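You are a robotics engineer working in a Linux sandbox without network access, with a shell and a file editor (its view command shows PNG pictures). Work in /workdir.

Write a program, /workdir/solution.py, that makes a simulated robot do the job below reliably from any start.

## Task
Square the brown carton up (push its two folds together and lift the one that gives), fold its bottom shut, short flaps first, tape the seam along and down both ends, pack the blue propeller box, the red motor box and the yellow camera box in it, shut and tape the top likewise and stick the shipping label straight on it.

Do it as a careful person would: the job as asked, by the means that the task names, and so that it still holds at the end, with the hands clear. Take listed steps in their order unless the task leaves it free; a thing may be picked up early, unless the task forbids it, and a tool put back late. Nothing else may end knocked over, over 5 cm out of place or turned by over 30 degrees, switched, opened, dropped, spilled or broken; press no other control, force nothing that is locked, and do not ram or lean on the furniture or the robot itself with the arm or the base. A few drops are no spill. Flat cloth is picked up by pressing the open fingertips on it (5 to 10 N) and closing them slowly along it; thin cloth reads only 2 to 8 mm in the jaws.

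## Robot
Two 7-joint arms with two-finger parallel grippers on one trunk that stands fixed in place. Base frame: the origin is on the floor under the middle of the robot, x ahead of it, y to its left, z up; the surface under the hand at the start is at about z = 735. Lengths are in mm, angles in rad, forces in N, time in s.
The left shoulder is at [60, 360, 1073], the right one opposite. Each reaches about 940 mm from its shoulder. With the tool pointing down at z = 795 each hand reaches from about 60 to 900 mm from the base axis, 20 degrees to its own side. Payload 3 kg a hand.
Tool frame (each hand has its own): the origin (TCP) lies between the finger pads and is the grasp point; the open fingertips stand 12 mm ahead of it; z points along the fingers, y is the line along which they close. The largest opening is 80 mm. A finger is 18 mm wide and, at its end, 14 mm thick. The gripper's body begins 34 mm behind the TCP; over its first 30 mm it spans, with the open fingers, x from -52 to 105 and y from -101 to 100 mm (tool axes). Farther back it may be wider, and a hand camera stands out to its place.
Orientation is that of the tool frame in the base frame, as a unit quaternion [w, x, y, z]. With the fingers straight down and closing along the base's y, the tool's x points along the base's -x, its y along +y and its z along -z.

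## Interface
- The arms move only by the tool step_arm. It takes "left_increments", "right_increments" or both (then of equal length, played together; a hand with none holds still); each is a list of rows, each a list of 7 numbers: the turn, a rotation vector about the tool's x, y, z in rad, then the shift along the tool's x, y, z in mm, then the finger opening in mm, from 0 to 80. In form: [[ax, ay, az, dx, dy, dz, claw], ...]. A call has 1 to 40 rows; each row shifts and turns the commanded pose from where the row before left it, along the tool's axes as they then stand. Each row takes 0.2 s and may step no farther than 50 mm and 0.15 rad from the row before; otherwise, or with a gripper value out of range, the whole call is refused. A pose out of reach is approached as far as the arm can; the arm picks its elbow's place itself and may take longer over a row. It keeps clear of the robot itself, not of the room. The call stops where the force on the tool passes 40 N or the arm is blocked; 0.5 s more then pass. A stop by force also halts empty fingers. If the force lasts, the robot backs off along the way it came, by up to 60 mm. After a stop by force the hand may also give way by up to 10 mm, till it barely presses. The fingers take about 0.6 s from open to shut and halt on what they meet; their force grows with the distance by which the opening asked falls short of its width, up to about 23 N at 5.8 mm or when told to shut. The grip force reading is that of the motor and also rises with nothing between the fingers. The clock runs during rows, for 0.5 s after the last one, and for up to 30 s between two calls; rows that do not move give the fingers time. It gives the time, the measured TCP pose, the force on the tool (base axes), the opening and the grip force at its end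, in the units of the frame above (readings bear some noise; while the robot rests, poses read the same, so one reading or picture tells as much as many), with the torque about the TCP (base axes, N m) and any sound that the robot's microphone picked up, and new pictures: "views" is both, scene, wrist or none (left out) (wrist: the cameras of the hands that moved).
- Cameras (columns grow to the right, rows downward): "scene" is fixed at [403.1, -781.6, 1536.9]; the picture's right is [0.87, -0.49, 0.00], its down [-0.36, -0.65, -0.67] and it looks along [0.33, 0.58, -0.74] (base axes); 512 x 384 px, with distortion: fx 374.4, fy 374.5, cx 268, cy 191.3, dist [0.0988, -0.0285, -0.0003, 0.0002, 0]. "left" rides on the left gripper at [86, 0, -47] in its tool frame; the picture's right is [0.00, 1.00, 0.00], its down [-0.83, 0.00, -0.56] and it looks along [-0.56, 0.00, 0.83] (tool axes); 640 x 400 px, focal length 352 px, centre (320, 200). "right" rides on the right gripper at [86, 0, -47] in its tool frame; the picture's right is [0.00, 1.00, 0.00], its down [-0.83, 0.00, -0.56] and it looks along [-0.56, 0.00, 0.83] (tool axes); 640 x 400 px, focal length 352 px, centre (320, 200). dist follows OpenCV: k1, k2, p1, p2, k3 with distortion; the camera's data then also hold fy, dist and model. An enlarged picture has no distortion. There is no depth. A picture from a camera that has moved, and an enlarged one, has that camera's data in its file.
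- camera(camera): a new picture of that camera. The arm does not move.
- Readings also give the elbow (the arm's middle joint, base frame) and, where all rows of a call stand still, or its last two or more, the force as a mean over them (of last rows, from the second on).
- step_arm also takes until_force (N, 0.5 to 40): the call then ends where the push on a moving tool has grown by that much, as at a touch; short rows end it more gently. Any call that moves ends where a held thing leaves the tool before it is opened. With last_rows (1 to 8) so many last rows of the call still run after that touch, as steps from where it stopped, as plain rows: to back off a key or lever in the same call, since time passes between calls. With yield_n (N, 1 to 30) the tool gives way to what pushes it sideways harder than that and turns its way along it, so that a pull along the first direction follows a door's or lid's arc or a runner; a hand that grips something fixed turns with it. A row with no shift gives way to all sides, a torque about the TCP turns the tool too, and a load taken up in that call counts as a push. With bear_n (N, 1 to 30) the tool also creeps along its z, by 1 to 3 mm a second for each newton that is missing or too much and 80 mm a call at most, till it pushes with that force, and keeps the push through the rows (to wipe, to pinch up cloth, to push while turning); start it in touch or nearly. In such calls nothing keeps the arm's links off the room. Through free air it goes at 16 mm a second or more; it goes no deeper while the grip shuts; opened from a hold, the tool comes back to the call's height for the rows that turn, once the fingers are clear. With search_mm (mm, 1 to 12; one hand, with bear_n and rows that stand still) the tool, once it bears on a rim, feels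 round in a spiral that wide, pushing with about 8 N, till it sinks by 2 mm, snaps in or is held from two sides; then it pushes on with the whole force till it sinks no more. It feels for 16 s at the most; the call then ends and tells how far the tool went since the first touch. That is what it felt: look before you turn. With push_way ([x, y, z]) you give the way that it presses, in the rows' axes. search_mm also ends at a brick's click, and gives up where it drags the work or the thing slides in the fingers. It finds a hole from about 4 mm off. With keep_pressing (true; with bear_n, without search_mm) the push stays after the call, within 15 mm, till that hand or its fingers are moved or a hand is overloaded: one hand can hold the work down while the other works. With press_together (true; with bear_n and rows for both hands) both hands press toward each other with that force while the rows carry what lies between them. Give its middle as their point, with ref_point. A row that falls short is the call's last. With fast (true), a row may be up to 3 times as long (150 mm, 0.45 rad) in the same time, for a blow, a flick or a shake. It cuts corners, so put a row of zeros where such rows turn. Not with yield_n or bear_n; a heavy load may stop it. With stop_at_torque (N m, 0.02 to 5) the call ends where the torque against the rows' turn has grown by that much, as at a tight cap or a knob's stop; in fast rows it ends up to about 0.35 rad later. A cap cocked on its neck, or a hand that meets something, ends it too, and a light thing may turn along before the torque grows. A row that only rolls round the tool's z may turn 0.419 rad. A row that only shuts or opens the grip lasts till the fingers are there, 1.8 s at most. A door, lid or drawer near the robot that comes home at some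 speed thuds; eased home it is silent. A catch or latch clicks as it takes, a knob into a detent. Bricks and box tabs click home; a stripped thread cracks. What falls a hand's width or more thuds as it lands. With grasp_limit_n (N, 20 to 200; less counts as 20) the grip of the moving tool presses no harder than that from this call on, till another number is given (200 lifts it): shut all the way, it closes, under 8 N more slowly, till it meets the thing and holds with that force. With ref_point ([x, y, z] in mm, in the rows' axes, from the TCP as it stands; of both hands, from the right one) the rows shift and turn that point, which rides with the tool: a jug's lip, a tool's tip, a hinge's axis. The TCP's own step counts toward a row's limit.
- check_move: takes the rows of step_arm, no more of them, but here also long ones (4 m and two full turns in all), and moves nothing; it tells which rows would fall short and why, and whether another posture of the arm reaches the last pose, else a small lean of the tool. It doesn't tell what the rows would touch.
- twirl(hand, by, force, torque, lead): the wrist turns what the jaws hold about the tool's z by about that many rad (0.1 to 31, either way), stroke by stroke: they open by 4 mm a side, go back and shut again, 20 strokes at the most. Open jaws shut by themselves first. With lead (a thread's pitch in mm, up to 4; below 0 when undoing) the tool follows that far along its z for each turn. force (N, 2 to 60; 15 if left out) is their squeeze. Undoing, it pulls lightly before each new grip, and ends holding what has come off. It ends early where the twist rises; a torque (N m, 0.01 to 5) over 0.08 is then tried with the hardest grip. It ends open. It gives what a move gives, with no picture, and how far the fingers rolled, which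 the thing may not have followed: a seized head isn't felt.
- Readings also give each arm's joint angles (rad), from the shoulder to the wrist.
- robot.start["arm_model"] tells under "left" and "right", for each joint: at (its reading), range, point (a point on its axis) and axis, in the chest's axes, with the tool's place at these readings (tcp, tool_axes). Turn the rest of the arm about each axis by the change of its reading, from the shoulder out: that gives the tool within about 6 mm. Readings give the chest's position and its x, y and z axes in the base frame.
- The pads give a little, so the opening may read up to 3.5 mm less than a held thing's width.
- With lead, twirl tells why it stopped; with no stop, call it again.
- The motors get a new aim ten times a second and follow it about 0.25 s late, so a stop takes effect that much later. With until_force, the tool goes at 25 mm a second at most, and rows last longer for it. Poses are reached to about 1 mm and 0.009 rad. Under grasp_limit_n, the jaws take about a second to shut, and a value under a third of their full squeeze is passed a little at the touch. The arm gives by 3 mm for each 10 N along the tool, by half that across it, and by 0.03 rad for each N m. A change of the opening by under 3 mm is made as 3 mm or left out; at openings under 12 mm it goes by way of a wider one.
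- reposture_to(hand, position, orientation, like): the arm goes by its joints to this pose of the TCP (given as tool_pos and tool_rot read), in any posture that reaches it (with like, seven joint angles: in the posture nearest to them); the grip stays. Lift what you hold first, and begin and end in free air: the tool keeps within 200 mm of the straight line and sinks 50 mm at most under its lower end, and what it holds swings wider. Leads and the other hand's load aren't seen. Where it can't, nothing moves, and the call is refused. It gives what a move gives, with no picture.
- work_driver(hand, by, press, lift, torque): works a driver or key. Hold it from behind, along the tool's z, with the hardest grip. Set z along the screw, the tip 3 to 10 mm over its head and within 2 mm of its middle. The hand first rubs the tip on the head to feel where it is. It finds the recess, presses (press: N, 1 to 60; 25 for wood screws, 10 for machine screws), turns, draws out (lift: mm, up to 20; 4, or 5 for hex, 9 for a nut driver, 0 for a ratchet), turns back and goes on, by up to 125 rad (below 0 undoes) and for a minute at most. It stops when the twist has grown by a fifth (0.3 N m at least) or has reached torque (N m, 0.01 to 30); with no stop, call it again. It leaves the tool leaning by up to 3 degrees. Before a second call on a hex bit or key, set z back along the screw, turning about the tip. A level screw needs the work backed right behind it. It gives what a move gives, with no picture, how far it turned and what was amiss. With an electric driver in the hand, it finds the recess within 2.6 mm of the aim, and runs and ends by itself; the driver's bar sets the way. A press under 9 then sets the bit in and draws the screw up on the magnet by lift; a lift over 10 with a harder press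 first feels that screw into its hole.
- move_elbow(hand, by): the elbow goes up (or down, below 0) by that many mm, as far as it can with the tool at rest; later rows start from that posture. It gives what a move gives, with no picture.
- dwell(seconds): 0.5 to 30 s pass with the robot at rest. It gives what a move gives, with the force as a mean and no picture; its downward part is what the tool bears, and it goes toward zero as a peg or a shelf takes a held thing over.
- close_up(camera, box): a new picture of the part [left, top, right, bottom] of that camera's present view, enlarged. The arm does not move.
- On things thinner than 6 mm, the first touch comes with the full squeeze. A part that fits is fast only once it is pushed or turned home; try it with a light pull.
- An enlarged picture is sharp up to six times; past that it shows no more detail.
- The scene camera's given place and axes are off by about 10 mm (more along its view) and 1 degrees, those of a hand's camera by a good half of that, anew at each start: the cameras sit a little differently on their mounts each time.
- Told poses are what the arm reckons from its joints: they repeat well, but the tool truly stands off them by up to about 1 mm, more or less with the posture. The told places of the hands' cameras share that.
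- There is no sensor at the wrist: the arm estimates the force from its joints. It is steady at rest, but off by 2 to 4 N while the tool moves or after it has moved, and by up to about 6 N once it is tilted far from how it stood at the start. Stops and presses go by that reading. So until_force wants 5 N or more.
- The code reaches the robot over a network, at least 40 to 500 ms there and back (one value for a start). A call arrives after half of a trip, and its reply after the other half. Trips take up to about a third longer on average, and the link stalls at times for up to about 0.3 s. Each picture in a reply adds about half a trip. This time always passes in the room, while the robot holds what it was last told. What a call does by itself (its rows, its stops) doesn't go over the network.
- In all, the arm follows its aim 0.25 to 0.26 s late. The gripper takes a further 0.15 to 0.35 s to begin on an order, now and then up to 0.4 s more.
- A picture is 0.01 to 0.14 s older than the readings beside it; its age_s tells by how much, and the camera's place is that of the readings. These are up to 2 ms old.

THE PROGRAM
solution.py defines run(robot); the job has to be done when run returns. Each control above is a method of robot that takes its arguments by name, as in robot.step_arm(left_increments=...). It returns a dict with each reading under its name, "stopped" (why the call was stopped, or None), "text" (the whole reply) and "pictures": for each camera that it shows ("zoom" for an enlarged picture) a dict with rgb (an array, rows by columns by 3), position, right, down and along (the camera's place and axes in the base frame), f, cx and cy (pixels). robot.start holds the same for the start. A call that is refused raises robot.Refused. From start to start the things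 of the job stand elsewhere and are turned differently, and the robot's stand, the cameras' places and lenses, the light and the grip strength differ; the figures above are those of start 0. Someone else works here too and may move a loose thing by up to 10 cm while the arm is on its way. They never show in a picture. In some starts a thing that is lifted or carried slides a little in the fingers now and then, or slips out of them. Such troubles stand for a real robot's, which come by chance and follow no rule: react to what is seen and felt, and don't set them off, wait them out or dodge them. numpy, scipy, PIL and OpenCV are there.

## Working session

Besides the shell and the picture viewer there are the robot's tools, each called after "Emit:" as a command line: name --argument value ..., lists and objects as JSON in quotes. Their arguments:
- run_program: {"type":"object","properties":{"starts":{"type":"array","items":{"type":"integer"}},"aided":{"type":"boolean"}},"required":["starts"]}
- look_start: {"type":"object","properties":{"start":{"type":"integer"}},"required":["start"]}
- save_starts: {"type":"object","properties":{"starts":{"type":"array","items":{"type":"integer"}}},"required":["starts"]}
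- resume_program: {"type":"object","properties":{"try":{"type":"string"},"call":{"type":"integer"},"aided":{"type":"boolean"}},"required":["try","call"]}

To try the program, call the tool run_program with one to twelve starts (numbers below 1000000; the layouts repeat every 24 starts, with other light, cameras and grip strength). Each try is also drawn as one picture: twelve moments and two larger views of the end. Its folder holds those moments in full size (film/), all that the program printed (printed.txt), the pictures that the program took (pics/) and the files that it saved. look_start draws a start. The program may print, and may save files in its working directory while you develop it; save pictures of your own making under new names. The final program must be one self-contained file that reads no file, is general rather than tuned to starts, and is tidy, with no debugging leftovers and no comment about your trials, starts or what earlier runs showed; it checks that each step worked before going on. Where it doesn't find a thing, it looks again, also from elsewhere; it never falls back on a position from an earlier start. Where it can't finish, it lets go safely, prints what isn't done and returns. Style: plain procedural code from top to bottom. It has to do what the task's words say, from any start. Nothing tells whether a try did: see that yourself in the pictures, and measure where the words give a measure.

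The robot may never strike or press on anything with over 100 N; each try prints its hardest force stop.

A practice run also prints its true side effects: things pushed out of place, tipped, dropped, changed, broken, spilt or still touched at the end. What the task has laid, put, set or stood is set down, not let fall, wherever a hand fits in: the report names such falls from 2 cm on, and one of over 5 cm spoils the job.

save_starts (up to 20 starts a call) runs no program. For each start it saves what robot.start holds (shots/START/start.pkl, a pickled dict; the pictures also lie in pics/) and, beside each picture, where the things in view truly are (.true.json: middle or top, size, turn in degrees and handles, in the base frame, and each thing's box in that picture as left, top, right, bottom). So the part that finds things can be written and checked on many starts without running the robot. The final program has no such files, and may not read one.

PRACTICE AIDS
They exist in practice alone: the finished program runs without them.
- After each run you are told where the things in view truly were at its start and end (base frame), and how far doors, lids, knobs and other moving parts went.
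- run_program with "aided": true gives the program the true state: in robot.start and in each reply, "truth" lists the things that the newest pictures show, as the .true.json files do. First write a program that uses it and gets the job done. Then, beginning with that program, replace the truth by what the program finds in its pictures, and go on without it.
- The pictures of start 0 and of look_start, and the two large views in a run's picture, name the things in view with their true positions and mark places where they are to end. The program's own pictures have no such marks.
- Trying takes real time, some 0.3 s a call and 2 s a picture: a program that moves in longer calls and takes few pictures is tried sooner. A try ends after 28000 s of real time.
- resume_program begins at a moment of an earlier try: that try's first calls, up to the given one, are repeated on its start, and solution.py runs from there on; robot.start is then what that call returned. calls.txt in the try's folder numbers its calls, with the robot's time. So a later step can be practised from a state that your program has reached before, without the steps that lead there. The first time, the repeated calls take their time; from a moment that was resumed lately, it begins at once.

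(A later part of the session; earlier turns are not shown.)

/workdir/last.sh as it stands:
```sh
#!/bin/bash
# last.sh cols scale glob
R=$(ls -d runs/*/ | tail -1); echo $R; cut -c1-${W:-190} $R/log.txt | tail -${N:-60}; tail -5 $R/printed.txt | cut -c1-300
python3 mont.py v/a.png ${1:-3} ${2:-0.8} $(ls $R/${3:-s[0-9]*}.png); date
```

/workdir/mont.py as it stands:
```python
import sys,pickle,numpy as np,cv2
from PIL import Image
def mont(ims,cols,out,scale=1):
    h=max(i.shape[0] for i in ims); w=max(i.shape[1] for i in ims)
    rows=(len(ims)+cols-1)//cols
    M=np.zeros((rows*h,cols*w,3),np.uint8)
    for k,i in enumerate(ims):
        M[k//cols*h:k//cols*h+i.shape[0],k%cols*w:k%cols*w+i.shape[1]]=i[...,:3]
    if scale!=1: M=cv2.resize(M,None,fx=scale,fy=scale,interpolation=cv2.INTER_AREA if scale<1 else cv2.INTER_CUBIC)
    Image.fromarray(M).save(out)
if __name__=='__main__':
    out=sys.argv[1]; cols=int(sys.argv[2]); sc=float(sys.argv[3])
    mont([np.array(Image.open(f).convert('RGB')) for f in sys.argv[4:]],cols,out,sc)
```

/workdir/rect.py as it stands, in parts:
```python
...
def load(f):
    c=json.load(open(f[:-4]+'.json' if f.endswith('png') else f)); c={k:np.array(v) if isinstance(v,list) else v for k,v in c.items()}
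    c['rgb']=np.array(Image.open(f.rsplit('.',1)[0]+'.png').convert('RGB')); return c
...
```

```bash
cd /workdir; N=100 W=130 ./last.sh 3 | sed 's/[a-z][a-z]F=-\?0.[0-9] \?//g'
```

```text
runs/014_start8/
#1 t2 left to [520. 200. 950.] err [ 0.3 -0.7  0.1] [0. 0. 0.] F [0.7, -0.5, -2.1] g 79.9 0.1 
#1 t2 right to [ 705. -120.  766.] err [ 0.   0.3 -0.5] [0. 0. 0.] F [-0.9, 0.3, -0.4] g 79.9 0.0 
#2 t3 right to [ 705. -120.  757.] err [0.8 0.4 3.4] [-0.2 -0.1 -0.1] F [-2.0, -0.4, 5.4] g 79.9 0.0 
    T ([705.0, -70.0, 737.0], -90.0, 0) bW=178.0 lW=2.0
#4 t5 right to [ 660. -120.  757.] err [2.5 0.2 3.1] [-0.3 -0.3  0.2] F [3.3, 0.7, 6.3] g 79.9 0.0 
    T ([671.0, -71.0, 737.0], -93.0, 0) bW=178.0 lW=2.0
#6 t7 right to [ 640. -120.  757.] err [1.5 0.3 3.4] [-0.2 -0.5  0.1] F [3.5, -0.1, 5.5] g 79.9 0.1 
    T ([663.0, -71.0, 737.0], -93.0, 0) bW=178.0 lW=2.0
#8 t9 right to [ 615. -130.  757.] err [2.4 0.2 3.2] [-0.6 -0.3  0. ] F [4.1, 1.2, 5.1] g 79.9 0.1 
    T ([636.0, -81.0, 737.0], -97.0, 0) bW=178.0 lW=2.0
#10 t10 right to [ 615. -130.  800.] err [-0.2  0.1 -0.3] [-0.1 -0.1  0. ] F [0.2, 0.8, -0.3] g 79.9 0.0 
    T ([635.0, -81.0, 737.0], -97.0, 0) bW=178.0 lW=2.0
#12 t14 left to [652.  58. 751.] err [-1.4 -1.2 -1.1] [-0.1  0.4  0. ] F [-1.3, -1.0, 0.1] g 50.0 0.1 stopped in row 15 (left hand
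#12 t14 right to [ 600. -365.  758.] err [ 1.   0.7 -0.4] [-0.  -0.1  0.2] F [-0.8, -0.3, 0.0] g 40.0 0.1 stopped in row 15 (left 
#13 t16 left to [649.  32. 751.] err [ 5.  10.8  2.7] [ 0.7 -0.3  0.1] F [-0.5, 18.0, 2.4] g 50.0 0.3 
#13 t16 right to [ 603. -339.  758.] err [ -0.2 -10.3   0.2] [-0.7 -0.1 -0.3] F [-2.9, -20.8, -0.9] g 42.1 9.8 
    T ([638.0, -79.0, 737.0], -97.0, 0) bW=178.0 lW=2.0
#15 t16 left to [649.  32. 751.] err [ 5.  11.   2.8] [ 0.8 -0.3 -0. ] F [-0.5, 17.8, 2.5] g 50.0 0.2 
#15 t16 right to [ 603. -338.  764.] err [-0.4 -9.9  0.3] [-0.7 -0.1 -0.3] F [-2.0, -18.4, -0.8] g 42.1 9.6 
    T ([638.0, -79.0, 739.0], -97.0, 1) bW=178.0 lW=2.0
#17 t17 left to [649.  33. 751.] err [ 4.8 10.   3.1] [ 0.7 -0.4  0.1] F [0.0, 17.0, 2.1] g 50.0 0.6 
#17 t17 right to [ 603. -339.  770.] err [-0.1 -9.2  0.2] [-0.7 -0.1 -0.3] F [-2.4, -17.0, -1.8] g 42.0 8.6 
    T ([638.0, -79.0, 740.0], -97.0, 2) bW=178.0 lW=2.0
#19 t18 left to [649.  36. 751.] err [4.5 7.5 3.3] [ 0.6 -0.4  0. ] F [0.5, 11.5, 3.2] g 50.0 0.2 
#19 t18 right to [ 603. -341.  778.] err [-0.2 -6.7  0.4] [-0.5 -0.2 -0.1] F [-1.9, -12.6, -1.5] g 41.4 6.1 
    T ([638.0, -78.0, 743.0], -97.0, 3) bW=178.0 lW=2.0
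#21 t20 left to [650.  40. 751.] err [3.7 4.4 3.4] [ 0.3 -0.3  0.1] F [-0.6, 6.3, 3.2] g 50.0 0.1 
#21 t20 right to [ 603. -342.  793.] err [ 0.4 -4.2  0.6] [-0.3 -0.2  0. ] F [-1.2, -9.1, -2.4] g 40.9 4.4 
    T ([638.0, -77.0, 747.0], -97.0, 5) bW=178.0 lW=2.0
#23 t21 left to [650.  42. 751.] err [2.5 3.7 3.4] [ 0.3 -0.3  0.1] F [0.7, 4.8, 3.5] g 50.0 0.1 
#23 t21 right to [ 603. -339.  810.] err [-0.1 -4.2  0.8] [-0.3 -0.2  0. ] F [-1.0, -8.4, -0.6] g 40.9 4.1 
    T ([637.0, -75.0, 752.0], -97.0, 8) bW=178.0 lW=2.0
#25 t23 left to [650.  43. 751.] err [3.3 5.6 3.2] [ 0.5 -0.2  0.1] F [-2.4, 8.7, 5.7] g 50.0 0.2 
#25 t23 right to [ 605. -327.  837.] err [ 0.2 -7.5  2.1] [-0.6 -0.2 -0.2] F [-2.5, -14.6, 1.0] g 41.4 7.1 
    T ([638.0, -71.0, 761.0], -97.0, 12) bW=178.0 lW=2.0
#27 t25 left to [650.  44. 751.] err [1.9 1.7 3.9] [ 0.1 -0.3 -0. ] F [-0.5, 3.2, 6.9] g 50.0 0.0 
#27 t25 right to [ 608. -301.  870.] err [-0.  -1.9  0.8] [ 0.1 -0.  -0.1] F [-2.6, -7.9, 3.0] g 40.2 0.5 
    T ([638.0, -70.0, 777.0], -97.0, 19) bW=178.0 lW=2.0
#29 t27 left to [651.  45. 751.] err [3.3 6.1 3.9] [ 0.4 -0.4  0. ] F [0.4, 8.1, 4.8] g 50.0 0.0 
#29 t27 right to [ 611. -275.  892.] err [ 0.7 -8.1  4.8] [-0.2 -0.1 -0.1] F [-2.6, -18.2, 6.0] g 41.7 7.3 
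    T ([640.0, -61.0, 785.0], -97.0, 24) bW=178.0 lW=2.1
#31 t29 left to [651.  46. 751.] err [ 6.2 14.1  4.7] [ 1.2 -0.5  0.3] F [-1.6, -0.1, 0.9] g 50.0 0.0 stopped in row 7 (right hand
#31 t29 right to [ 615. -242.  910.] err [  2.1 -18.7   7.3] [-1.   0.2 -0.2] F [-0.9, -0.7, 0.0] g 49.8 0.1 stopped in row 7 (rig
    T ([643.0, -48.0, 791.0], -96.0, 27) bW=178.0 lW=2.0
   snap s01
    T ([643.0, -48.0, 791.0], -96.0, 27) bW=178.0 lW=2.0
#34 t32 left to [520. 250. 950.] err [ 0.   0.6 -1.3] [-0.3 -0.   0.3] F [-1.4, -1.9, -1.9] g 50.0 0.0 
    T ([644.0, -45.0, 791.0], -96.0, 27) bW=178.0 lW=2.0
#36 t34 right to [ 619. -213.  917.] err [ 0.3 -1.   0.1] [-0.3 -0.3 -0.3] F [-0.6, -1.4, -0.9] g 40.5 0.3 
    T ([650.0, 4.0, 791.0], -97.0, 27) bW=178.0 lW=2.0
#38 t36 right to [ 622. -184.  920.] err [ 1.3 -1.  -0.1] [-0.3 -0.2 -0.4] F [-1.3, -2.2, -0.8] g 40.5 0.4 
    T ([653.0, 32.0, 792.0], -97.0, 27) bW=178.0 lW=2.0
#40 t37 right to [ 626. -155.  917.] err [ 1.1 -0.4 -0.2] [-0.3 -0.3 -0.4] F [-0.5, -0.3, 0.5] g 40.5 0.2 
    T ([657.0, 64.0, 791.0], -97.0, 27) bW=178.0 lW=2.0
#42 t38 right to [ 629. -126.  910.] err [ 1.  -6.2  2.1] [-0.1 -0.1 -0.9] F [-6.5, -13.6, 5.8] g 41.9 6.2 
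    T ([662.0, 83.0, 789.0], -98.0, 26) bW=176.5 lW=3.5
#44 t40 right to [ 633. -100.  897.] err [ 1.6 -6.3  2.1] [-0.3 -0.2 -1. ] F [-7.6, -13.1, 6.4] g 41.9 5.5 
    T ([671.0, 111.0, 782.0], -99.0, 22) bW=172.2 ltF=1.4 lW=7.8
#46 t41 right to [636. -76. 880.] err [ 1.5 -5.1  3. ] [ 0.3 -0.2 -1.2] F [-5.2, -13.5, 6.2] g 42.1 7.8 
    T ([678.0, 143.0, 779.0], -100.0, 21) bW=175.5 ltF=1.3 lW=4.5
   snap s02
    T ([678.0, 143.0, 779.0], -100.0, 21) bW=175.5 ltF=1.3 lW=4.5
#49 t43 right to [ 632. -103.  902.] err [ 1.6 -0.8 -0.1] [ 0.1 -0.1 -0.3] F [0.7, 0.4, -2.1] g 40.5 0.3 
    T ([677.0, 136.0, 783.0], -100.0, 23) bW=176.8 ltF=1.2 lW=3.2
#51 t45 right to [ 629. -129.  915.] err [ 0.7 -0.4  0.7] [ 0.1 -0.1 -0.3] F [-0.1, 0.5, -0.8] g 40.5 0.0 
    T ([675.0, 134.0, 737.0], -101.0, 0) bW=178.0 lW=2.0
#53 t46 right to [ 626. -158.  922.] err [ 0.6 -0.6  0.8] [ 0.1 -0.1 -0.3] F [-0.3, 2.0, 0.0] g 40.5 0.1 
    T ([675.0, 134.0, 737.0], -101.0, 0) bW=178.0 lW=2.0
#55 t48 right to [ 622. -187.  925.] err [ 1.2 -0.2  0.5] [ 0.1 -0.1 -0.3] F [-0.9, 2.0, -0.3] g 40.5 0.0 
    T ([675.0, 134.0, 737.0], -101.0, 0) bW=178.0 lW=2.0
#57 t49 right to [ 618. -216.  922.] err [ 0.5 -0.3  0.8] [ 0.1 -0.1 -0.3] F [1.0, 0.8, -0.3] g 40.5 0.1 
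    T ([675.0, 134.0, 737.0], -101.0, 0) bW=178.0 lW=2.0
#59 t51 right to [ 615. -245.  915.] err [ 0.6 -0.9  0.3] [ 0.1 -0.1 -0.3] F [-0.4, 1.5, 0.6] g 40.5 0.0 
    T ([675.0, 134.0, 737.0], -101.0, 0) bW=178.0 lW=2.0
#61 t52 right to [ 614. -253.  979.] err [-0.3 -0.4  0.2] [-0.  -0.1 -0.3] F [-0.1, -0.1, -1.8] g 40.5 0.1 
    T ([675.0, 134.0, 737.0], -101.0, 0) bW=178.0 lW=2.0
    T ([675.0, 134.0, 737.0], -101.0, 0) bW=178.0 lW=2.0
   snap s03
    T ([675.0, 134.0, 737.0], -101.0, 0) bW=178.0 lW=2.0
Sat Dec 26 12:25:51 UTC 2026
```

View /workdir/v/a.png

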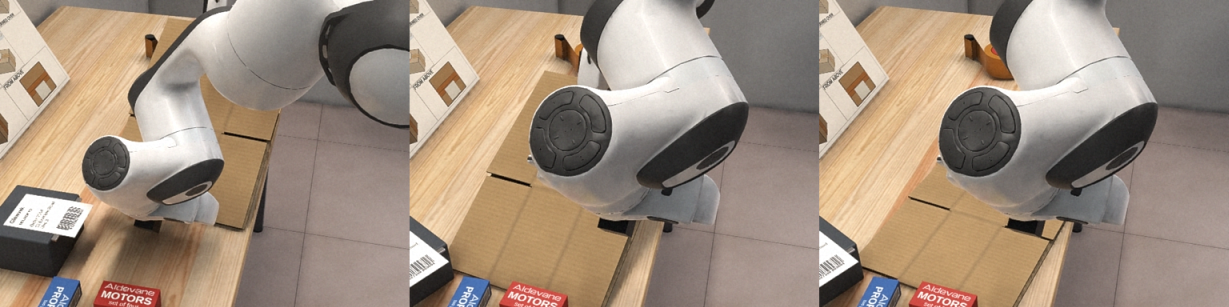

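```bash
cd /workdir && ls && cat base.py && cat last.sh && cat mont.py && ls runs
```

```text
base.py
kin.py
last.sh
mont.py
pics
rect.py
runs
shots
solution.py
start0
v
import numpy as np, cv2, json
from scipy.spatial.transform import Rotation as Rot
from PIL import Image
np.set_printoptions(suppress=True,precision=2,linewidth=200)
X,Y,Z=np.eye(3)
def quat2R(q): return Rot.from_quat([q[1],q[2],q[3],q[0]]).as_matrix()
def R2quat(R):
    q=Rot.from_matrix(R).as_quat(); return [float(q[3]),float(q[0]),float(q[1]),float(q[2])]
def unit(v):
    v=np.array(v,float); return v/np.linalg.norm(v)
def V(*a): return np.array(a,float)
def rot(axis,deg): return Rot.from_rotvec(unit(axis)*np.radians(deg)).as_matrix()
def frame(z,x):
    z=unit(z); x=np.array(x,float); x=unit(x-z*(x@z)); return np.column_stack([x,np.cross(z,x),z])
DOWN=frame(-Z,-X)
class G: pass
def log(*a):
    with open('log.txt','a') as f: print(*a,file=f)
def init(robot):
    G.robot=robot; G.s=robot.start; G.claw={h:(80. if robot.start[h+'_grip_width']>78 else 0.) for h in('left','right')}; G.k=0; G.cmd={h:pose(h) for h in('left','right')}; G.T={}; G.n=0
    for t in robot.start.get('truth') or []: G.T[t['name']]=t
def pose(h): return np.array(G.s[h+'_tool_pos'],float),quat2R(G.s[h+'_tool_rot'])
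def nrows(p0,R0,p1,R1,step,turn):
    return int(max(1,np.ceil(np.linalg.norm(p1-p0)/step),np.ceil(Rot.from_matrix(R0.T@R1).magnitude()/turn)))
def rows_to(p0,R0,p1,R1,claw,n):
    rv=Rot.from_matrix(R0.T@R1).as_rotvec(); rows=[];R=R0
    for i in range(n):
        d=R.T@((p1-p0)/n); rows.append([*(rv/n),*d,claw]); R=R@Rot.from_rotvec(rv/n).as_matrix()
    return [[float(v) for v in r] for r in rows]
def move(step=45,turn=0.14,left=None,right=None,**kw):
    paths={h:p for h,p in(('left',left),('right',right)) if p is not None}
    cur={h:G.cmd[h] for h in paths}; rows={h:[] for h in paths}
    for i in range(max(len(p) for p in paths.values())):
        tg={}
        for h,p in paths.items():
            w=p[min(i,len(p)-1)]; tg[h]=(np.array(w[0],float),w[1] if len(w)>1 and w[1] is not None else cur[h][1])
            if len(w)>2: G.claw[h]=w[2]
        n=max(nrows(*cur[h],*tg[h],step,turn) for h in paths)
        for h in paths: rows[h]+=rows_to(*cur[h],*tg[h],G.claw[h],n); cur[h]=tg[h]
    N=len(next(iter(rows.values())))
    for i in range(0,N,40):
        G.s=G.robot.step_arm(**{h+'_increments':r[i:i+40] for h,r in rows.items()},**kw); G.n+=1
        if G.s['stopped']: break
    for h in paths:
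        p1,R1=pose(h); G.cmd[h]=pose(h) if G.s['stopped'] or 'short' in G.s['text'] else cur[h]
        if 'short' in G.s['text']: log([l for l in G.s['text'].split('\n') if 'short' in l])
        log('#%d t%.0f'%(G.n,G.s['time_s']),h,'to',np.round(cur[h][0]),'err',np.round(p1-cur[h][0],1),np.round(np.degrees(Rot.from_matrix(R1@cur[h][1].T).as_rotvec()),1),'F',G.s[h+'_contact_force'],'g',G.s[h+'_grip_width'],G.s[h+'_grip_force'],(G.s['stopped'] or '')[:100].replace('the force on the tool',''))
    return G.s
def go(h,p,R=None,claw=None,**kw):
    if claw is not None:G.claw[h]=claw
    return move(**{h:[(p,R)]},**kw)
def grip(h,w,n=1,**kw):
    G.claw[h]=w; G.s=G.robot.step_arm(**{h+'_increments':[[0,0,0,0,0,0,w]]*n},**kw); G.n+=1
    log('#%d'%G.n,h,'grip',G.s[h+'_grip_width'],G.s[h+'_grip_force'],G.s[h+'_contact_force'],G.s[h+'_torque'])
def dwell(t):
    G.s=G.robot.dwell(seconds=t); G.n+=1
def repost(h,p,R,**kw):
    G.s=G.robot.reposture_to(hand=h,position=[float(v) for v in p],orientation=R2quat(R),**kw); G.n+=1; G.cmd[h]=pose(h); log('#%d'%G.n,h,'repost',G.s[h+'_joint angles'],G.s['stopped'])
def campose(target,dirn,dist,up):
    a=unit(dirn); up=np.array(up,float); d=-unit(up-a*(up@a)); r=np.cross(d,a)
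    Cw=np.column_stack([r,d,a]); Ct=np.column_stack([[0,1,0],[-0.827,0,-0.5623],[-0.5623,0,0.827]])
    R=Rot.from_matrix(Cw@np.linalg.inv(Ct)).as_matrix()
    return np.array(target)-a*dist-R@np.array([86,0,-47.]),R
def look(h,*a): return go(h,*campose(*a))
def save(name,pic): Image.fromarray(pic['rgb']).save(name+'.png')
def proj(pic,P):
    d=np.array(P)-pic['position']; z=d@pic['along']
    return V(pic['cx']+pic['f']*(d@pic['right'])/z,pic['cy']+pic['f']*(d@pic['down'])/z),z
def truth(r):
    for t in r.get('truth') or []: G.T[t['name']]=t
    S={t['name'].replace('brown carton','').strip():t for t in r.get('truth') or []}
    s=' '.join('%s=%s'%(''.join(w[0] for w in n.split()[:-1])+n.split()[-1][0].upper(),t['now']) for n,t in sorted(S.items()) if 'now' in t)
    c=S.get('')
    log('    T',(c['centre'],c['yaw'],c['tilt']) if c else '',s)
def snap(P=None,size=250,cam='scene',name=None):
    G.k+=1; name=name or 's%02d'%G.k
    if P is None:
        r=G.robot.camera(camera=cam); pic=r['pictures'][cam]
    else:
        pic=G.robot.start['pictures']['scene'] if cam=='scene' and 'scene' in G.robot.start.get('pictures',{}) else None
        if pic is None: pic=G.robot.camera(camera=cam)['pictures'][cam]; G.n+=1
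        (u,v),z=proj(pic,P); hh=size*pic['f']/z; H,W=pic['rgb'].shape[:2]
        r=G.robot.close_up(camera=cam,box=[int(max(0,u-hh*W/H)),int(max(0,v-hh)),int(min(W,u+hh*W/H)),int(min(H,v+hh))]); pic=r['pictures']['zoom']
    G.n+=1; save(name,pic); log('   snap',name); truth(r); return pic

def tr(): truth(G.robot.camera(camera='left')); G.n+=1
def thing(n):
    t=G.T.get(n); log('    ',n,t and {k:v for k,v in t.items() if k not in('name','box')}); return t
GR=V(-40,-17,0)
def gun(P,T,tau,N=Z):
    a=np.radians(tau); u=-N*np.cos(a)-T*np.sin(a); w=-T*np.cos(a)+N*np.sin(a); s=np.cross(u,w)
    return np.array(P)+(GR[0]-141.5)*u+(GR[1]+50.5)*w, frame(-s,-u)
def said():
    t=[l for l in G.s['text'].split('\n') if not l.startswith(('left','right','time','chest','stop'))]
    if t: log('   said',t)
#!/bin/bash
# last.sh cols scale glob
R=$(ls -d runs/*/ | tail -1); echo $R; cut -c1-${W:-190} $R/log.txt | tail -${N:-60}; tail -5 $R/printed.txt | cut -c1-300
python3 mont.py v/a.png ${1:-3} ${2:-0.8} $(ls $R/${3:-s[0-9]*}.png); date
import sys,pickle,numpy as np,cv2
from PIL import Image
def mont(ims,cols,out,scale=1):
    h=max(i.shape[0] for i in ims); w=max(i.shape[1] for i in ims)
    rows=(len(ims)+cols-1)//cols
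    M=np.zeros((rows*h,cols*w,3),np.uint8)
    for k,i in enumerate(ims):
        M[k//cols*h:k//cols*h+i.shape[0],k%cols*w:k%cols*w+i.shape[1]]=i[...,:3]
    if scale!=1: M=cv2.resize(M,None,fx=scale,fy=scale,interpolation=cv2.INTER_AREA if scale<1 else cv2.INTER_CUBIC)
    Image.fromarray(M).save(out)
if __name__=='__main__':
    out=sys.argv[1]; cols=int(sys.argv[2]); sc=float(sys.argv[3])
    mont([np.array(Image.open(f).convert('RGB')) for f in sys.argv[4:]],cols,out,sc)
002_start1
004_start8
005_start8
006_start8
007_start8
008_start8
009_start8
010_start8
011_start8
012_start8
013_start8
014_start8
```

View /workdir/start0/pics/000_scene.png

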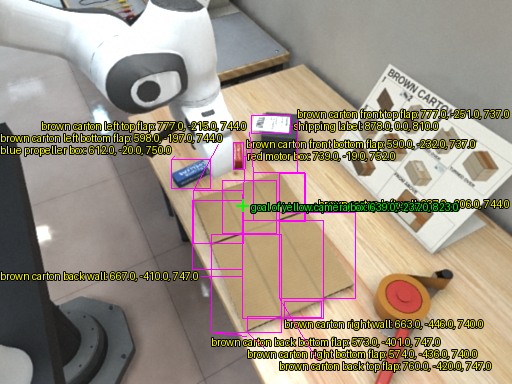

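```bash
cd /workdir && ls v pics runs/002_start1 runs/002_start1/pics runs/010_start8; python3 -c "
import json
d=json.load(open('shots/8/pics/000_scene.true.json'))
for t in (d if isinstance(d,list) else d.get('things',d)): print(t)
"; cat runs/010_start8/log.txt | cut -c1-200
```

```text
pics:

runs/002_start1:
pics

runs/002_start1/pics:
000_left.json
000_left.png
000_right.json
000_right.png
000_scene.json
000_scene.png

runs/010_start8:
calls.txt
film
film.png
log.txt
pics
printed.txt
s01.png
s02.png
s03.png
solution.py

v:
a.png
b.png
{'name': 'brown carton', 'centre': [705.0, -70.0, 737.0], 'size': [240.0, 101.0, 4.0], 'yaw': -90.0, 'tilt': 0, 'foot_top_z': [735.0, 738.0], 'box': [198, 202, 245, 212]}
{'name': 'blue propeller box', 'centre': [747.0, 333.0, 750.0], 'size': [140.0, 40.0, 30.0], 'yaw': 92.0, 'tilt': 0, 'foot_top_z': [735.0, 765.0], 'box': [110, 266, 171, 350]}
{'name': 'brown carton inside', 'top': [660.0, -70.0, 823.0], 'size': [228.0, 158.0], 'yaw': -90.0}
{'name': 'red motor box', 'centre': [651.0, 280.0, 752.0], 'size': [85.0, 45.0, 35.0], 'yaw': -178.0, 'tilt': 0, 'foot_top_z': [735.0, 770.0], 'box': [180, 269, 238, 312]}
{'name': 'yellow camera box', 'centre': [554.0, 326.0, 752.0], 'size': [60.0, 45.0, 35.0], 'yaw': -17.0, 'tilt': 0, 'foot_top_z': [735.0, 770.0], 'box': [234, 299, 282, 349]}
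{'name': 'shipping label', 'centre': [805.0, 185.0, 810.0], 'size': [76.0, 114.0, 0.0], 'yaw': -90.0, 'tilt': 0, 'foot_top_z': [809.0, 811.0], 'box': [104, 197, 180, 233]}
{'name': 'brown carton back bottom flap', 'centre': [611.0, -240.0, 747.0], 'handles': [[576.0, -279.0, 747.0]], 'moves': 'turns', 'axis': [0.0, -1.0, 0.0], 'pivot': [654.0, -240.0, 747.0], 'now': 0.0, 'shut_open': [90.0, 0.0], 'box': [265, 113, 316, 167]}
{'name': 'brown carton back wall', 'centre': [705.0, -240.0, 747.0], 'moves': 'turns', 'axis': [-1.0, 0.0, 0.0], 'pivot': [705.0, -360.0, 745.0], 'now': 178.0, 'shut_open': [90.0, 0.0], 'box': [221, 108, 285, 162]}
{'name': 'brown carton front bottom flap', 'centre': [611.0, -70.0, 737.0], 'handles': [[576.0, -31.0, 737.0]], 'moves': 'turns', 'axis': [0.0, 1.0, 0.0], 'pivot': [654.0, -70.0, 737.0], 'now': 0.0, 'shut_open': [90.0, 0.0], 'box': [245, 154, 305, 217]}
{'name': 'brown carton left bottom flap', 'centre': [615.0, -35.0, 744.0], 'handles': [[580.0, -62.0, 745.0]], 'moves': 'turns', 'axis': [0.0, -1.0, 0.03], 'pivot': [658.0, -35.0, 744.0], 'now': 0.0, 'shut_open': [90.0, 0.0], 'box': [243, 162, 298, 215]}
{'name': 'brown carton left wall', 'centre': [705.0, -35.0, 744.0], 'moves': 'turns', 'axis': [-1.0, 0.0, 0.0], 'pivot': [705.0, -120.0, 745.0], 'now': 2.0, 'shut_open': [90.0, 0.0], 'box': [199, 156, 262, 210]}
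{'name': 'brown carton back top flap', 'centre': [799.0, -240.0, 747.0], 'handles': [[834.0, -240.0, 747.0]], 'moves': 'turns', 'axis': [0.0, 1.0, 0.0], 'pivot': [756.0, -240.0, 747.0], 'now': 0.0, 'shut_open': [90.0, 0.0], 'box': [187, 104, 248, 155]}
{'name': 'brown carton front top flap', 'centre': [799.0, -70.0, 737.0], 'handles': [[834.0, -70.0, 737.0]], 'moves': 'turns', 'axis': [0.0, -1.0, 0.0], 'pivot': [756.0, -70.0, 737.0], 'now': 0.0, 'shut_open': [90.0, 0.0], 'box': [160, 151, 221, 203]}
{'name': 'brown carton left top flap', 'centre': [795.0, -35.0, 744.0], 'handles': [[830.0, -35.0, 744.0]], 'moves': 'turns', 'axis': [0.0, 1.0, -0.03], 'pivot': [752.0, -35.0, 744.0], 'now': 0.0, 'shut_open': [90.0, 0.0], 'box': [161, 152, 223, 202]}
{'name': 'red tape gun', 'centre': [719.0, -488.0, 764.0], 'size': [307.0, 125.0, 58.0], 'yaw': 5.0, 'tilt': 0, 'foot_top_z': [735.0, 793.0], 'handles': [[627.0, -513.0, 764.0]], 'box': [224, 62, 325, 100]}
#1 t4 left to [700.  68. 751.] err [-0.1 -0.4  0.4] [0.  0.2 0. ] F [0.6, -3.0, 1.3] g 50.0 0.0 
#1 t4 right to [ 705. -378.  756.] err [ 0.2 -0.1 -0.5] [ 0.   0.2 -0.2] F [-1.8, 0.6, 0.1] g 50.0 0.0 
#2 t5 left to [700.  45. 751.] err [ 2.9 12.8  0.2] [ 0.9  0.2 -0.1] F [-2.3, 24.7, 4.9] g 50.1 0.4 
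#2 t5 right to [ 705. -355.  756.] err [ -0.3 -13.7   0.2] [-0.7  0.1 -0.5] F [-0.2, -25.0, -0.3] g 50.0 0.1 
    T ([707.0, -70.0, 737.0], -90.0, 0) bbF=0.0 btF=0.0 bW=177.9 fbF=0.0 ftF=0.0 lbF=0.0 ltF=0.0 lW=2.1
#4 t6 left to [700.  45. 751.] err [ 2.9 12.9  0.2] [ 0.9  0.2 -0.1] F [-1.0, 24.8, 4.4] g 50.1 0.2 
#4 t6 right to [ 705. -355.  762.] err [  0.3 -13.8   1.2] [-0.8  0.2 -0.4] F [0.6, -25.5, -1.4] g 50.0 0.0 
    T ([707.0, -70.0, 737.0], -90.0, 0) bbF=0.0 btF=0.0 bW=175.5 fbF=0.0 ftF=0.0 lbF=0.0 ltF=0.0 lW=4.5
#6 t7 left to [700.  46. 751.] err [ 2.7 12.1  0.2] [0.8 0.2 0. ] F [-0.5, 22.7, 3.2] g 50.1 0.3 
#6 t7 right to [ 705. -355.  768.] err [  0.6 -12.5   1.3] [-0.7  0.1 -0.4] F [0.2, -23.6, 0.1] g 50.0 0.1 
    T ([707.0, -70.0, 737.0], -90.0, 0) bbF=0.0 btF=0.0 bW=173.5 fbF=0.0 ftF=0.0 lbF=0.0 ltF=0.0 lW=6.5
#8 t8 left to [700.  49. 751.] err [2.4 9.3 0.2] [ 0.7  0.2 -0.2] F [-0.2, 18.5, 2.7] g 50.1 1.2 
#8 t8 right to [ 705. -357.  777.] err [ 0.2 -9.5  0.6] [-0.5  0.2 -0.3] F [0.5, -18.2, -1.1] g 50.0 0.0 
    T ([707.0, -70.0, 737.0], -90.0, 0) bbF=0.0 btF=0.0 bW=170.6 fbF=0.0 ftF=0.0 lbF=0.0 ltF=0.0 lW=9.4
#10 t9 left to [700.  53. 751.] err [1.7 5.8 0.3] [ 0.4  0.2 -0.2] F [-0.8, 12.5, 1.7] g 50.1 0.3 
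#10 t9 right to [ 705. -358.  791.] err [-0.2 -5.9  0.6] [-0.3  0.  -0.3] F [0.8, -12.0, 0.0] g 49.8 0.0 
    T ([706.0, -70.0, 737.0], -90.0, 0) bbF=0.0 btF=0.0 bW=165.8 fbF=0.0 ftF=0.0 lbF=0.0 ltF=0.0 lW=14.2
#12 t11 left to [700.  54. 751.] err [1.1 5.1 0.1] [0.4 0.2 0. ] F [-0.2, 10.9, 1.4] g 50.1 0.9 
#12 t11 right to [ 705. -354.  808.] err [ 0.5 -4.8  1.4] [-0.3  0.  -0.2] F [0.3, -11.4, -0.3] g 50.0 0.1 
    T ([706.0, -70.0, 737.0], -90.0, 0) bbF=0.0 btF=0.0 bW=159.7 fbF=0.0 ftF=0.0 lbF=0.0 ltF=0.0 lW=20.3
#14 t12 left to [700.  54. 751.] err [ 1.1  4.8 -0.1] [0.4 0.2 0. ] F [-0.2, 10.6, 1.9] g 50.1 0.5 
#14 t12 right to [ 705. -341.  835.] err [ 0.3 -4.7  2.1] [-0.2  0.  -0.3] F [-0.9, -11.1, 2.7] g 50.0 0.2 
    T ([706.0, -71.0, 737.0], -90.0, 0) bbF=0.0 btF=0.0 bW=149.3 fbF=0.0 ftF=0.0 lbF=0.0 ltF=0.0 lW=30.7
#16 t15 left to [700.  54. 751.] err [ 0.9  4.7 -0.4] [0.4 0.2 0.2] F [0.2, 9.8, 0.2] g 50.1 0.5 
#16 t15 right to [ 705. -314.  870.] err [ 0.8 -3.7  3.4] [-0.2  0.  -0.3] F [0.7, -8.7, 4.3] g 49.8 0.1 
    T ([706.0, -72.0, 737.0], -90.0, 0) bbF=0.0 btF=0.0 bW=133.6 fbF=0.0 ftF=0.0 lbF=0.0 ltF=0.0 lW=46.4
   snap s01
    T ([706.0, -72.0, 737.0], -90.0, 0) bbF=0.0 btF=0.0 bW=133.6 fbF=0.0 ftF=0.0 lbF=0.0 ltF=0.0 lW=46.5 rbF=-0.0
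#19 t16 left to [700.  80. 760.] err [-0.1 -0.8  1. ] [-0.2  0.   0. ] F [-0.1, -2.5, -2.2] g 50.0 0.1 
    T ([707.0, -45.0, 737.0], -89.0, 0) bbF=0.0 btF=0.0 bW=173.8 fbF=0.1 ftF=0.4 lbF=0.0 ltF=0.0 lW=6.2 rbF=-0.0
#21 t18 left to [560. 150. 950.] err [0.5 0.6 0.4] [-0.1 -0.1  0. ] F [2.3, -0.2, -1.0] g 50.0 0.0 
    T ([707.0, -45.0, 737.0], -89.0, 0) bbF=0.0 btF=0.0 bW=173.8 fbF=0.1 ftF=0.4 lbF=0.0 lW=6.2 rbF=-0.0
#23 t20 right to [ 705. -279.  893.] err [ 0.2  0.8 -0.3] [ 0.   0.2 -0.2] F [-0.7, -2.1, -1.8] g 50.0 0.1 
    T ([707.0, -45.0, 737.0], -89.0, 0) bbF=0.0 btF=0.0 bW=173.8 fbF=0.1 ftF=0.4 lbF=0.0 ltF=0.0 lW=6.2 rbF=-0.0
#25 t22 right to [ 705. -238.  910.] err [-0.1  0.3 -0.7] [ 0.   0.2 -0.2] F [-1.3, -1.3, -0.1] g 50.0 0.1 
    T ([707.0, -45.0, 737.0], -89.0, 0) bbF=0.0 btF=0.0 bW=173.8 fbF=0.1 ftF=0.4 lbF=0.0 ltF=0.0 lW=6.2 rbF=-0.0
#27 t23 right to [ 705. -194.  916.] err [ 0.1  0.2 -0.7] [ 0.   0.2 -0.2] F [-1.1, -1.4, 0.0] g 50.0 0.1 
    T ([707.0, -45.0, 737.0], -89.0, 0) bbF=0.0 btF=0.0 bW=173.8 fbF=0.1 ftF=0.4 lbF=0.0 ltF=0.0 lW=6.2 rbF=-0.0
#29 t25 right to [ 705. -150.  910.] err [ 0.2  0.1 -0.6] [ 0.   0.2 -0.2] F [-0.5, -2.0, 0.5] g 50.0 0.0 
    T ([707.0, -45.0, 737.0], -89.0, 0) bbF=0.0 btF=0.0 bW=173.8 fbF=0.1 ftF=0.4 lbF=0.0 ltF=0.0 lW=6.2 rbF=-0.0
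   snap s02
    T ([707.0, -45.0, 737.0], -89.0, 0) bbF=0.0 btF=0.0 bW=173.8 fbF=0.1 ftF=0.4 lbF=0.0 ltF=0.0 lW=6.2
#32 t27 right to [ 705. -194.  920.] err [ 0.   0.3 -0.3] [ 0.1  0.1 -0.2] F [-0.3, 1.6, -0.5] g 50.0 0.1 
#33 t32 right to [ 705. -380.  930.] err [ 0.3 -0.2 -1.3] [ 0.1  0.1 -0.2] F [-0.6, 1.5, -0.8] g 50.0 0.0 
    T ([707.0, -45.0, 737.0], -89.0, 0) bbF=0.0 btF=0.0 bW=173.8 fbF=0.1 ftF=0.4 lbF=0.0 ltF=0.0 lW=6.2
    T ([707.0, -45.0, 737.0], -89.0, 0) bbF=0.0 btF=0.0 bW=173.8 fbF=0.1 ftF=0.4 lbF=0.0 ltF=0.0 lW=6.2
   snap s03
    T ([707.0, -45.0, 737.0], -89.0, 0) bbF=0.0 btF=0.0 bW=173.8 fbF=0.1 ftF=0.4 lbF=0.0 ltF=0.0 lW=6.2
```

```bash
cd /workdir && cat runs/010_start8/solution.py | sed -n '/^def run/,$p'; sed -n '/^def run/,$p' runs/014_start8/solution.py; ls runs/004_start8 runs/005_start8 runs/006_start8; cat kin.py; cat rect.py
```

```text
def run(robot):
    init(robot)
    RL=frame(-Z,Y); RR=frame(-Z,Y)
    move(left=[([700,70,900],RL,50),([700,68,751],)],right=[([705,-380,900],RR,50),([705,-378,756],)])
    move(left=[([700,59-14,751],)],right=[([705,-369+14,756],)],step=8); tr()
    def arc(a,pre):
        a=np.radians(a); return V(705,-369+170*(1-np.cos(a))+pre,756+170*(np.sin(a)-np.sin(np.radians(2))))
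    for a,pre in [(4,14),(6,13),(9,10),(14,6),(20,5),(30,5),(45,5)]:
        move(left=[([700,59-pre,751],)],right=[(arc(a,pre),)],step=6); tr()
    snap([705,-150,800],280)
    go('left',[700,80,760]); tr(); go('left',[560,150,950]); tr()
    for a in (60,75,90,105):
        go('right',arc(a,5)-V(0,0,4),step=8); tr()
    snap([705,-150,800],280)
    go('right',arc(90,5),step=8); go('right',V(705,-380,930),step=10); tr(); dwell(5); tr(); snap([705,-150,800],280)
def run(robot):
    init(robot)
    move(right=[([705,-120,800],DOWN,80),([705,-120,766],)],left=[([520,200,950],)])
    go('right',[705,-120,757],step=3); tr()
    go('right',[660,-120,757],step=10); tr()
    go('right',[640,-120,757],rot(Z,15)@DOWN,step=10,turn=.04); tr()
    go('right',[615,-130,757],DOWN,step=10,turn=.04); tr()
    go('right',[615,-130,800]); tr()
    c=G.T['brown carton']; Rc=rot(Z,c['yaw']+90); A=V(*c['centre'][:2],735)+Rc@V(0,120,0)
    RL=Rc@rot(X,-42)@frame(-Z,-Y); RR=Rc@rot(X,15)@DOWN
    def L(pre,up=0): return A+Rc@V(0,5+0-pre,1.5+up)-RL@V(-9,0,12)+Rc@V(0,2,0),RL,50
    def C(a,pre,dn=0):
        a=np.radians(a); return A+Rc@V(0,-240-170*np.cos(a)+pre,170*np.sin(a)-dn)-RR@V(0,-20,12),RR,40
    move(left=[L(-12,100),L(-12)],right=[C(2,-12,-50),C(2,-12)])
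    move(left=[L(14)],right=[C(2,14)],step=8); tr()
    for a,pre in [(4,14),(6,13),(9,10),(14,6),(20,4),(30,3),(45,2),(57,1),(70,0)]:
        move(left=[L(pre)],right=[C(a,pre,0 if a<40 else 2)],step=6); tr()
    snap([615,-80,800],280)
    move(left=[L(-30),L(-120,30),([520,250,950],RL)]); tr()
    for a in (80,90,100,110,120,130):
        move(right=[C(a,0,2)],step=8); tr()
    snap([615,-80,800],280)
    for a in (120,110,100,90,80,70):
        move(right=[C(a,-3,-3)],step=8); tr()
    move(right=[C(80,-40,-60)]); tr(); dwell(5); tr(); snap([615,-80,800],280)
runs/004_start8:
board.png
board0.png
board1.png
board2.png
board3.png
board5.png
calls.txt
film
film.png
gun0.png
gun1.png
gun1z.png
gun2.png
gun3.png
lab0.png
lab1.png
lab2.png
pics
printed.txt
solution.py

runs/005_start8:
board0.png
board1.png
board2.png
board3.png
board4.png
board5.png
board6.png
board7.png
board8.png
calls.txt
film
film.png
n0.png
n1.png
n2.png
n3.png
n4.png
n5.png
n6.png
pics
printed.txt
solution.py

runs/006_start8:
calls.txt
film
film.png
log.txt
pics
printed.txt
s01.png
s02.png
s03.png
s04.png
s05.png
s06.png
s07.png
s08.png
s09.png
s10.png
s11.png
s12.png
solution.py
import pickle,numpy as np
from scipy.spatial.transform import Rotation as Rot
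M=pickle.load(open('/workdir/shots/0/start.pkl','rb'))['arm_model']; CH=np.array([0,0,1073.])
def rodr(a,t):
    K=np.array([[0,-a[2],a[1]],[a[2],0,-a[0]],[-a[1],a[0],0]]); return np.eye(3)+np.sin(t)*K+(1-np.cos(t))*K@K
A={h:{k:np.array(v,float) for k,v in m.items()} for h,m in M.items()}
def fk(h,q):
    m=A[h]; R=np.eye(3); t=CH.copy(); P=[];AX=[]
    for i in range(7):
        a=m['axis'][i]/np.linalg.norm(m['axis'][i]); p=m['point'][i]; P.append(R@p+t); AX.append(R@a)
        Q=rodr(a,q[i]-m['at'][i]); t=t+R@(p-Q@p); R=R@Q
    return R@m['tcp']+t,R@m['tool_axes'].T,np.array(P),np.array(AX)
def ik(h,p,R,q0,it=80,ref=None,marg=0.05):
    q=np.array(q0,float); lo,hi=A[h]['range'].T; lo=lo+marg; hi=hi-marg
    for k in range(it):
        t,Rr,P,AX=fk(h,q); e=np.r_[(p-t)/300,Rot.from_matrix(R@Rr.T).as_rotvec()]
        J=np.vstack([np.cross(AX,t-P).T/300,AX.T]); Ji=J.T@np.linalg.inv(J@J.T+2e-3*np.eye(6))
        d=Ji@e
        if ref is not None and k<it-15: d+=(np.eye(7)-Ji@J)@(ref-q)*.2
        elif np.linalg.norm(e)<1e-3: break
        d*=min(1,.4/np.abs(d).max()); q=np.clip(q+d,lo,hi)
    return q,np.linalg.norm(e)
def margin(h,q):
    lo,hi=A[h]['range'].T; return np.minimum(q-lo,hi-q).min()
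def sols(h,p,R,n=30,seed=0):
    r=np.random.default_rng(seed); lo,hi=A[h]['range'].T; out=[]; ref=np.array([0,0,0,1.9,0,1.2,-.7])
    for i in range(n):
        q,e=ik(h,np.array(p,float),R,r.uniform(lo,hi)*[.5,.5,.5,1,1,1,1],ref=ref)
        if e<3e-3 and all(np.abs(q-o).max()>.4 for o in out): out.append(q)
    return out
import json,numpy as np,cv2
from PIL import Image
def load(f):
    c=json.load(open(f[:-4]+'.json' if f.endswith('png') else f)); c={k:np.array(v) if isinstance(v,list) else v for k,v in c.items()}
    c['rgb']=np.array(Image.open(f.rsplit('.',1)[0]+'.png').convert('RGB')); return c
def rect(c,O,U,W,ur,wr,res=.3,st=20):
    xs=np.arange(*ur,res); ys=np.arange(wr[1],wr[0],-res); A,B=np.meshgrid(xs,ys)
    P=np.array(O)+A[...,None]*np.array(U)+B[...,None]*np.array(W)-c['position']
    z=P@c['along']; u=c['cx']+c['f']*(P@c['right'])/z; v=c['cy']+c['f']*(P@c['down'])/z
    o=cv2.remap(c['rgb'],(u-.5).astype('f4'),(v-.5).astype('f4'),cv2.INTER_CUBIC); g=o.copy()
    if st:
      for x in range(-1000,1000,st):
        i=int((x-xs[0])/res); cv2.line(g,(i,0),(i,3000),(0,255,0) if x else (255,0,0),1)
        j=int((ys[0]-x)/res); cv2.line(g,(0,j),(3000,j),(0,255,0) if x else (255,0,0),1)
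      o=cv2.addWeighted(o,.6,g,.4,0)
      for x in range(-1000,1000,st):
        cv2.putText(o,str(x),(int((x-xs[0])/res),12),0,.35,(0,0,255)); cv2.putText(o,str(x),(0,int((ys[0]-x)/res)),0,.35,(0,0,255))
    return o
```

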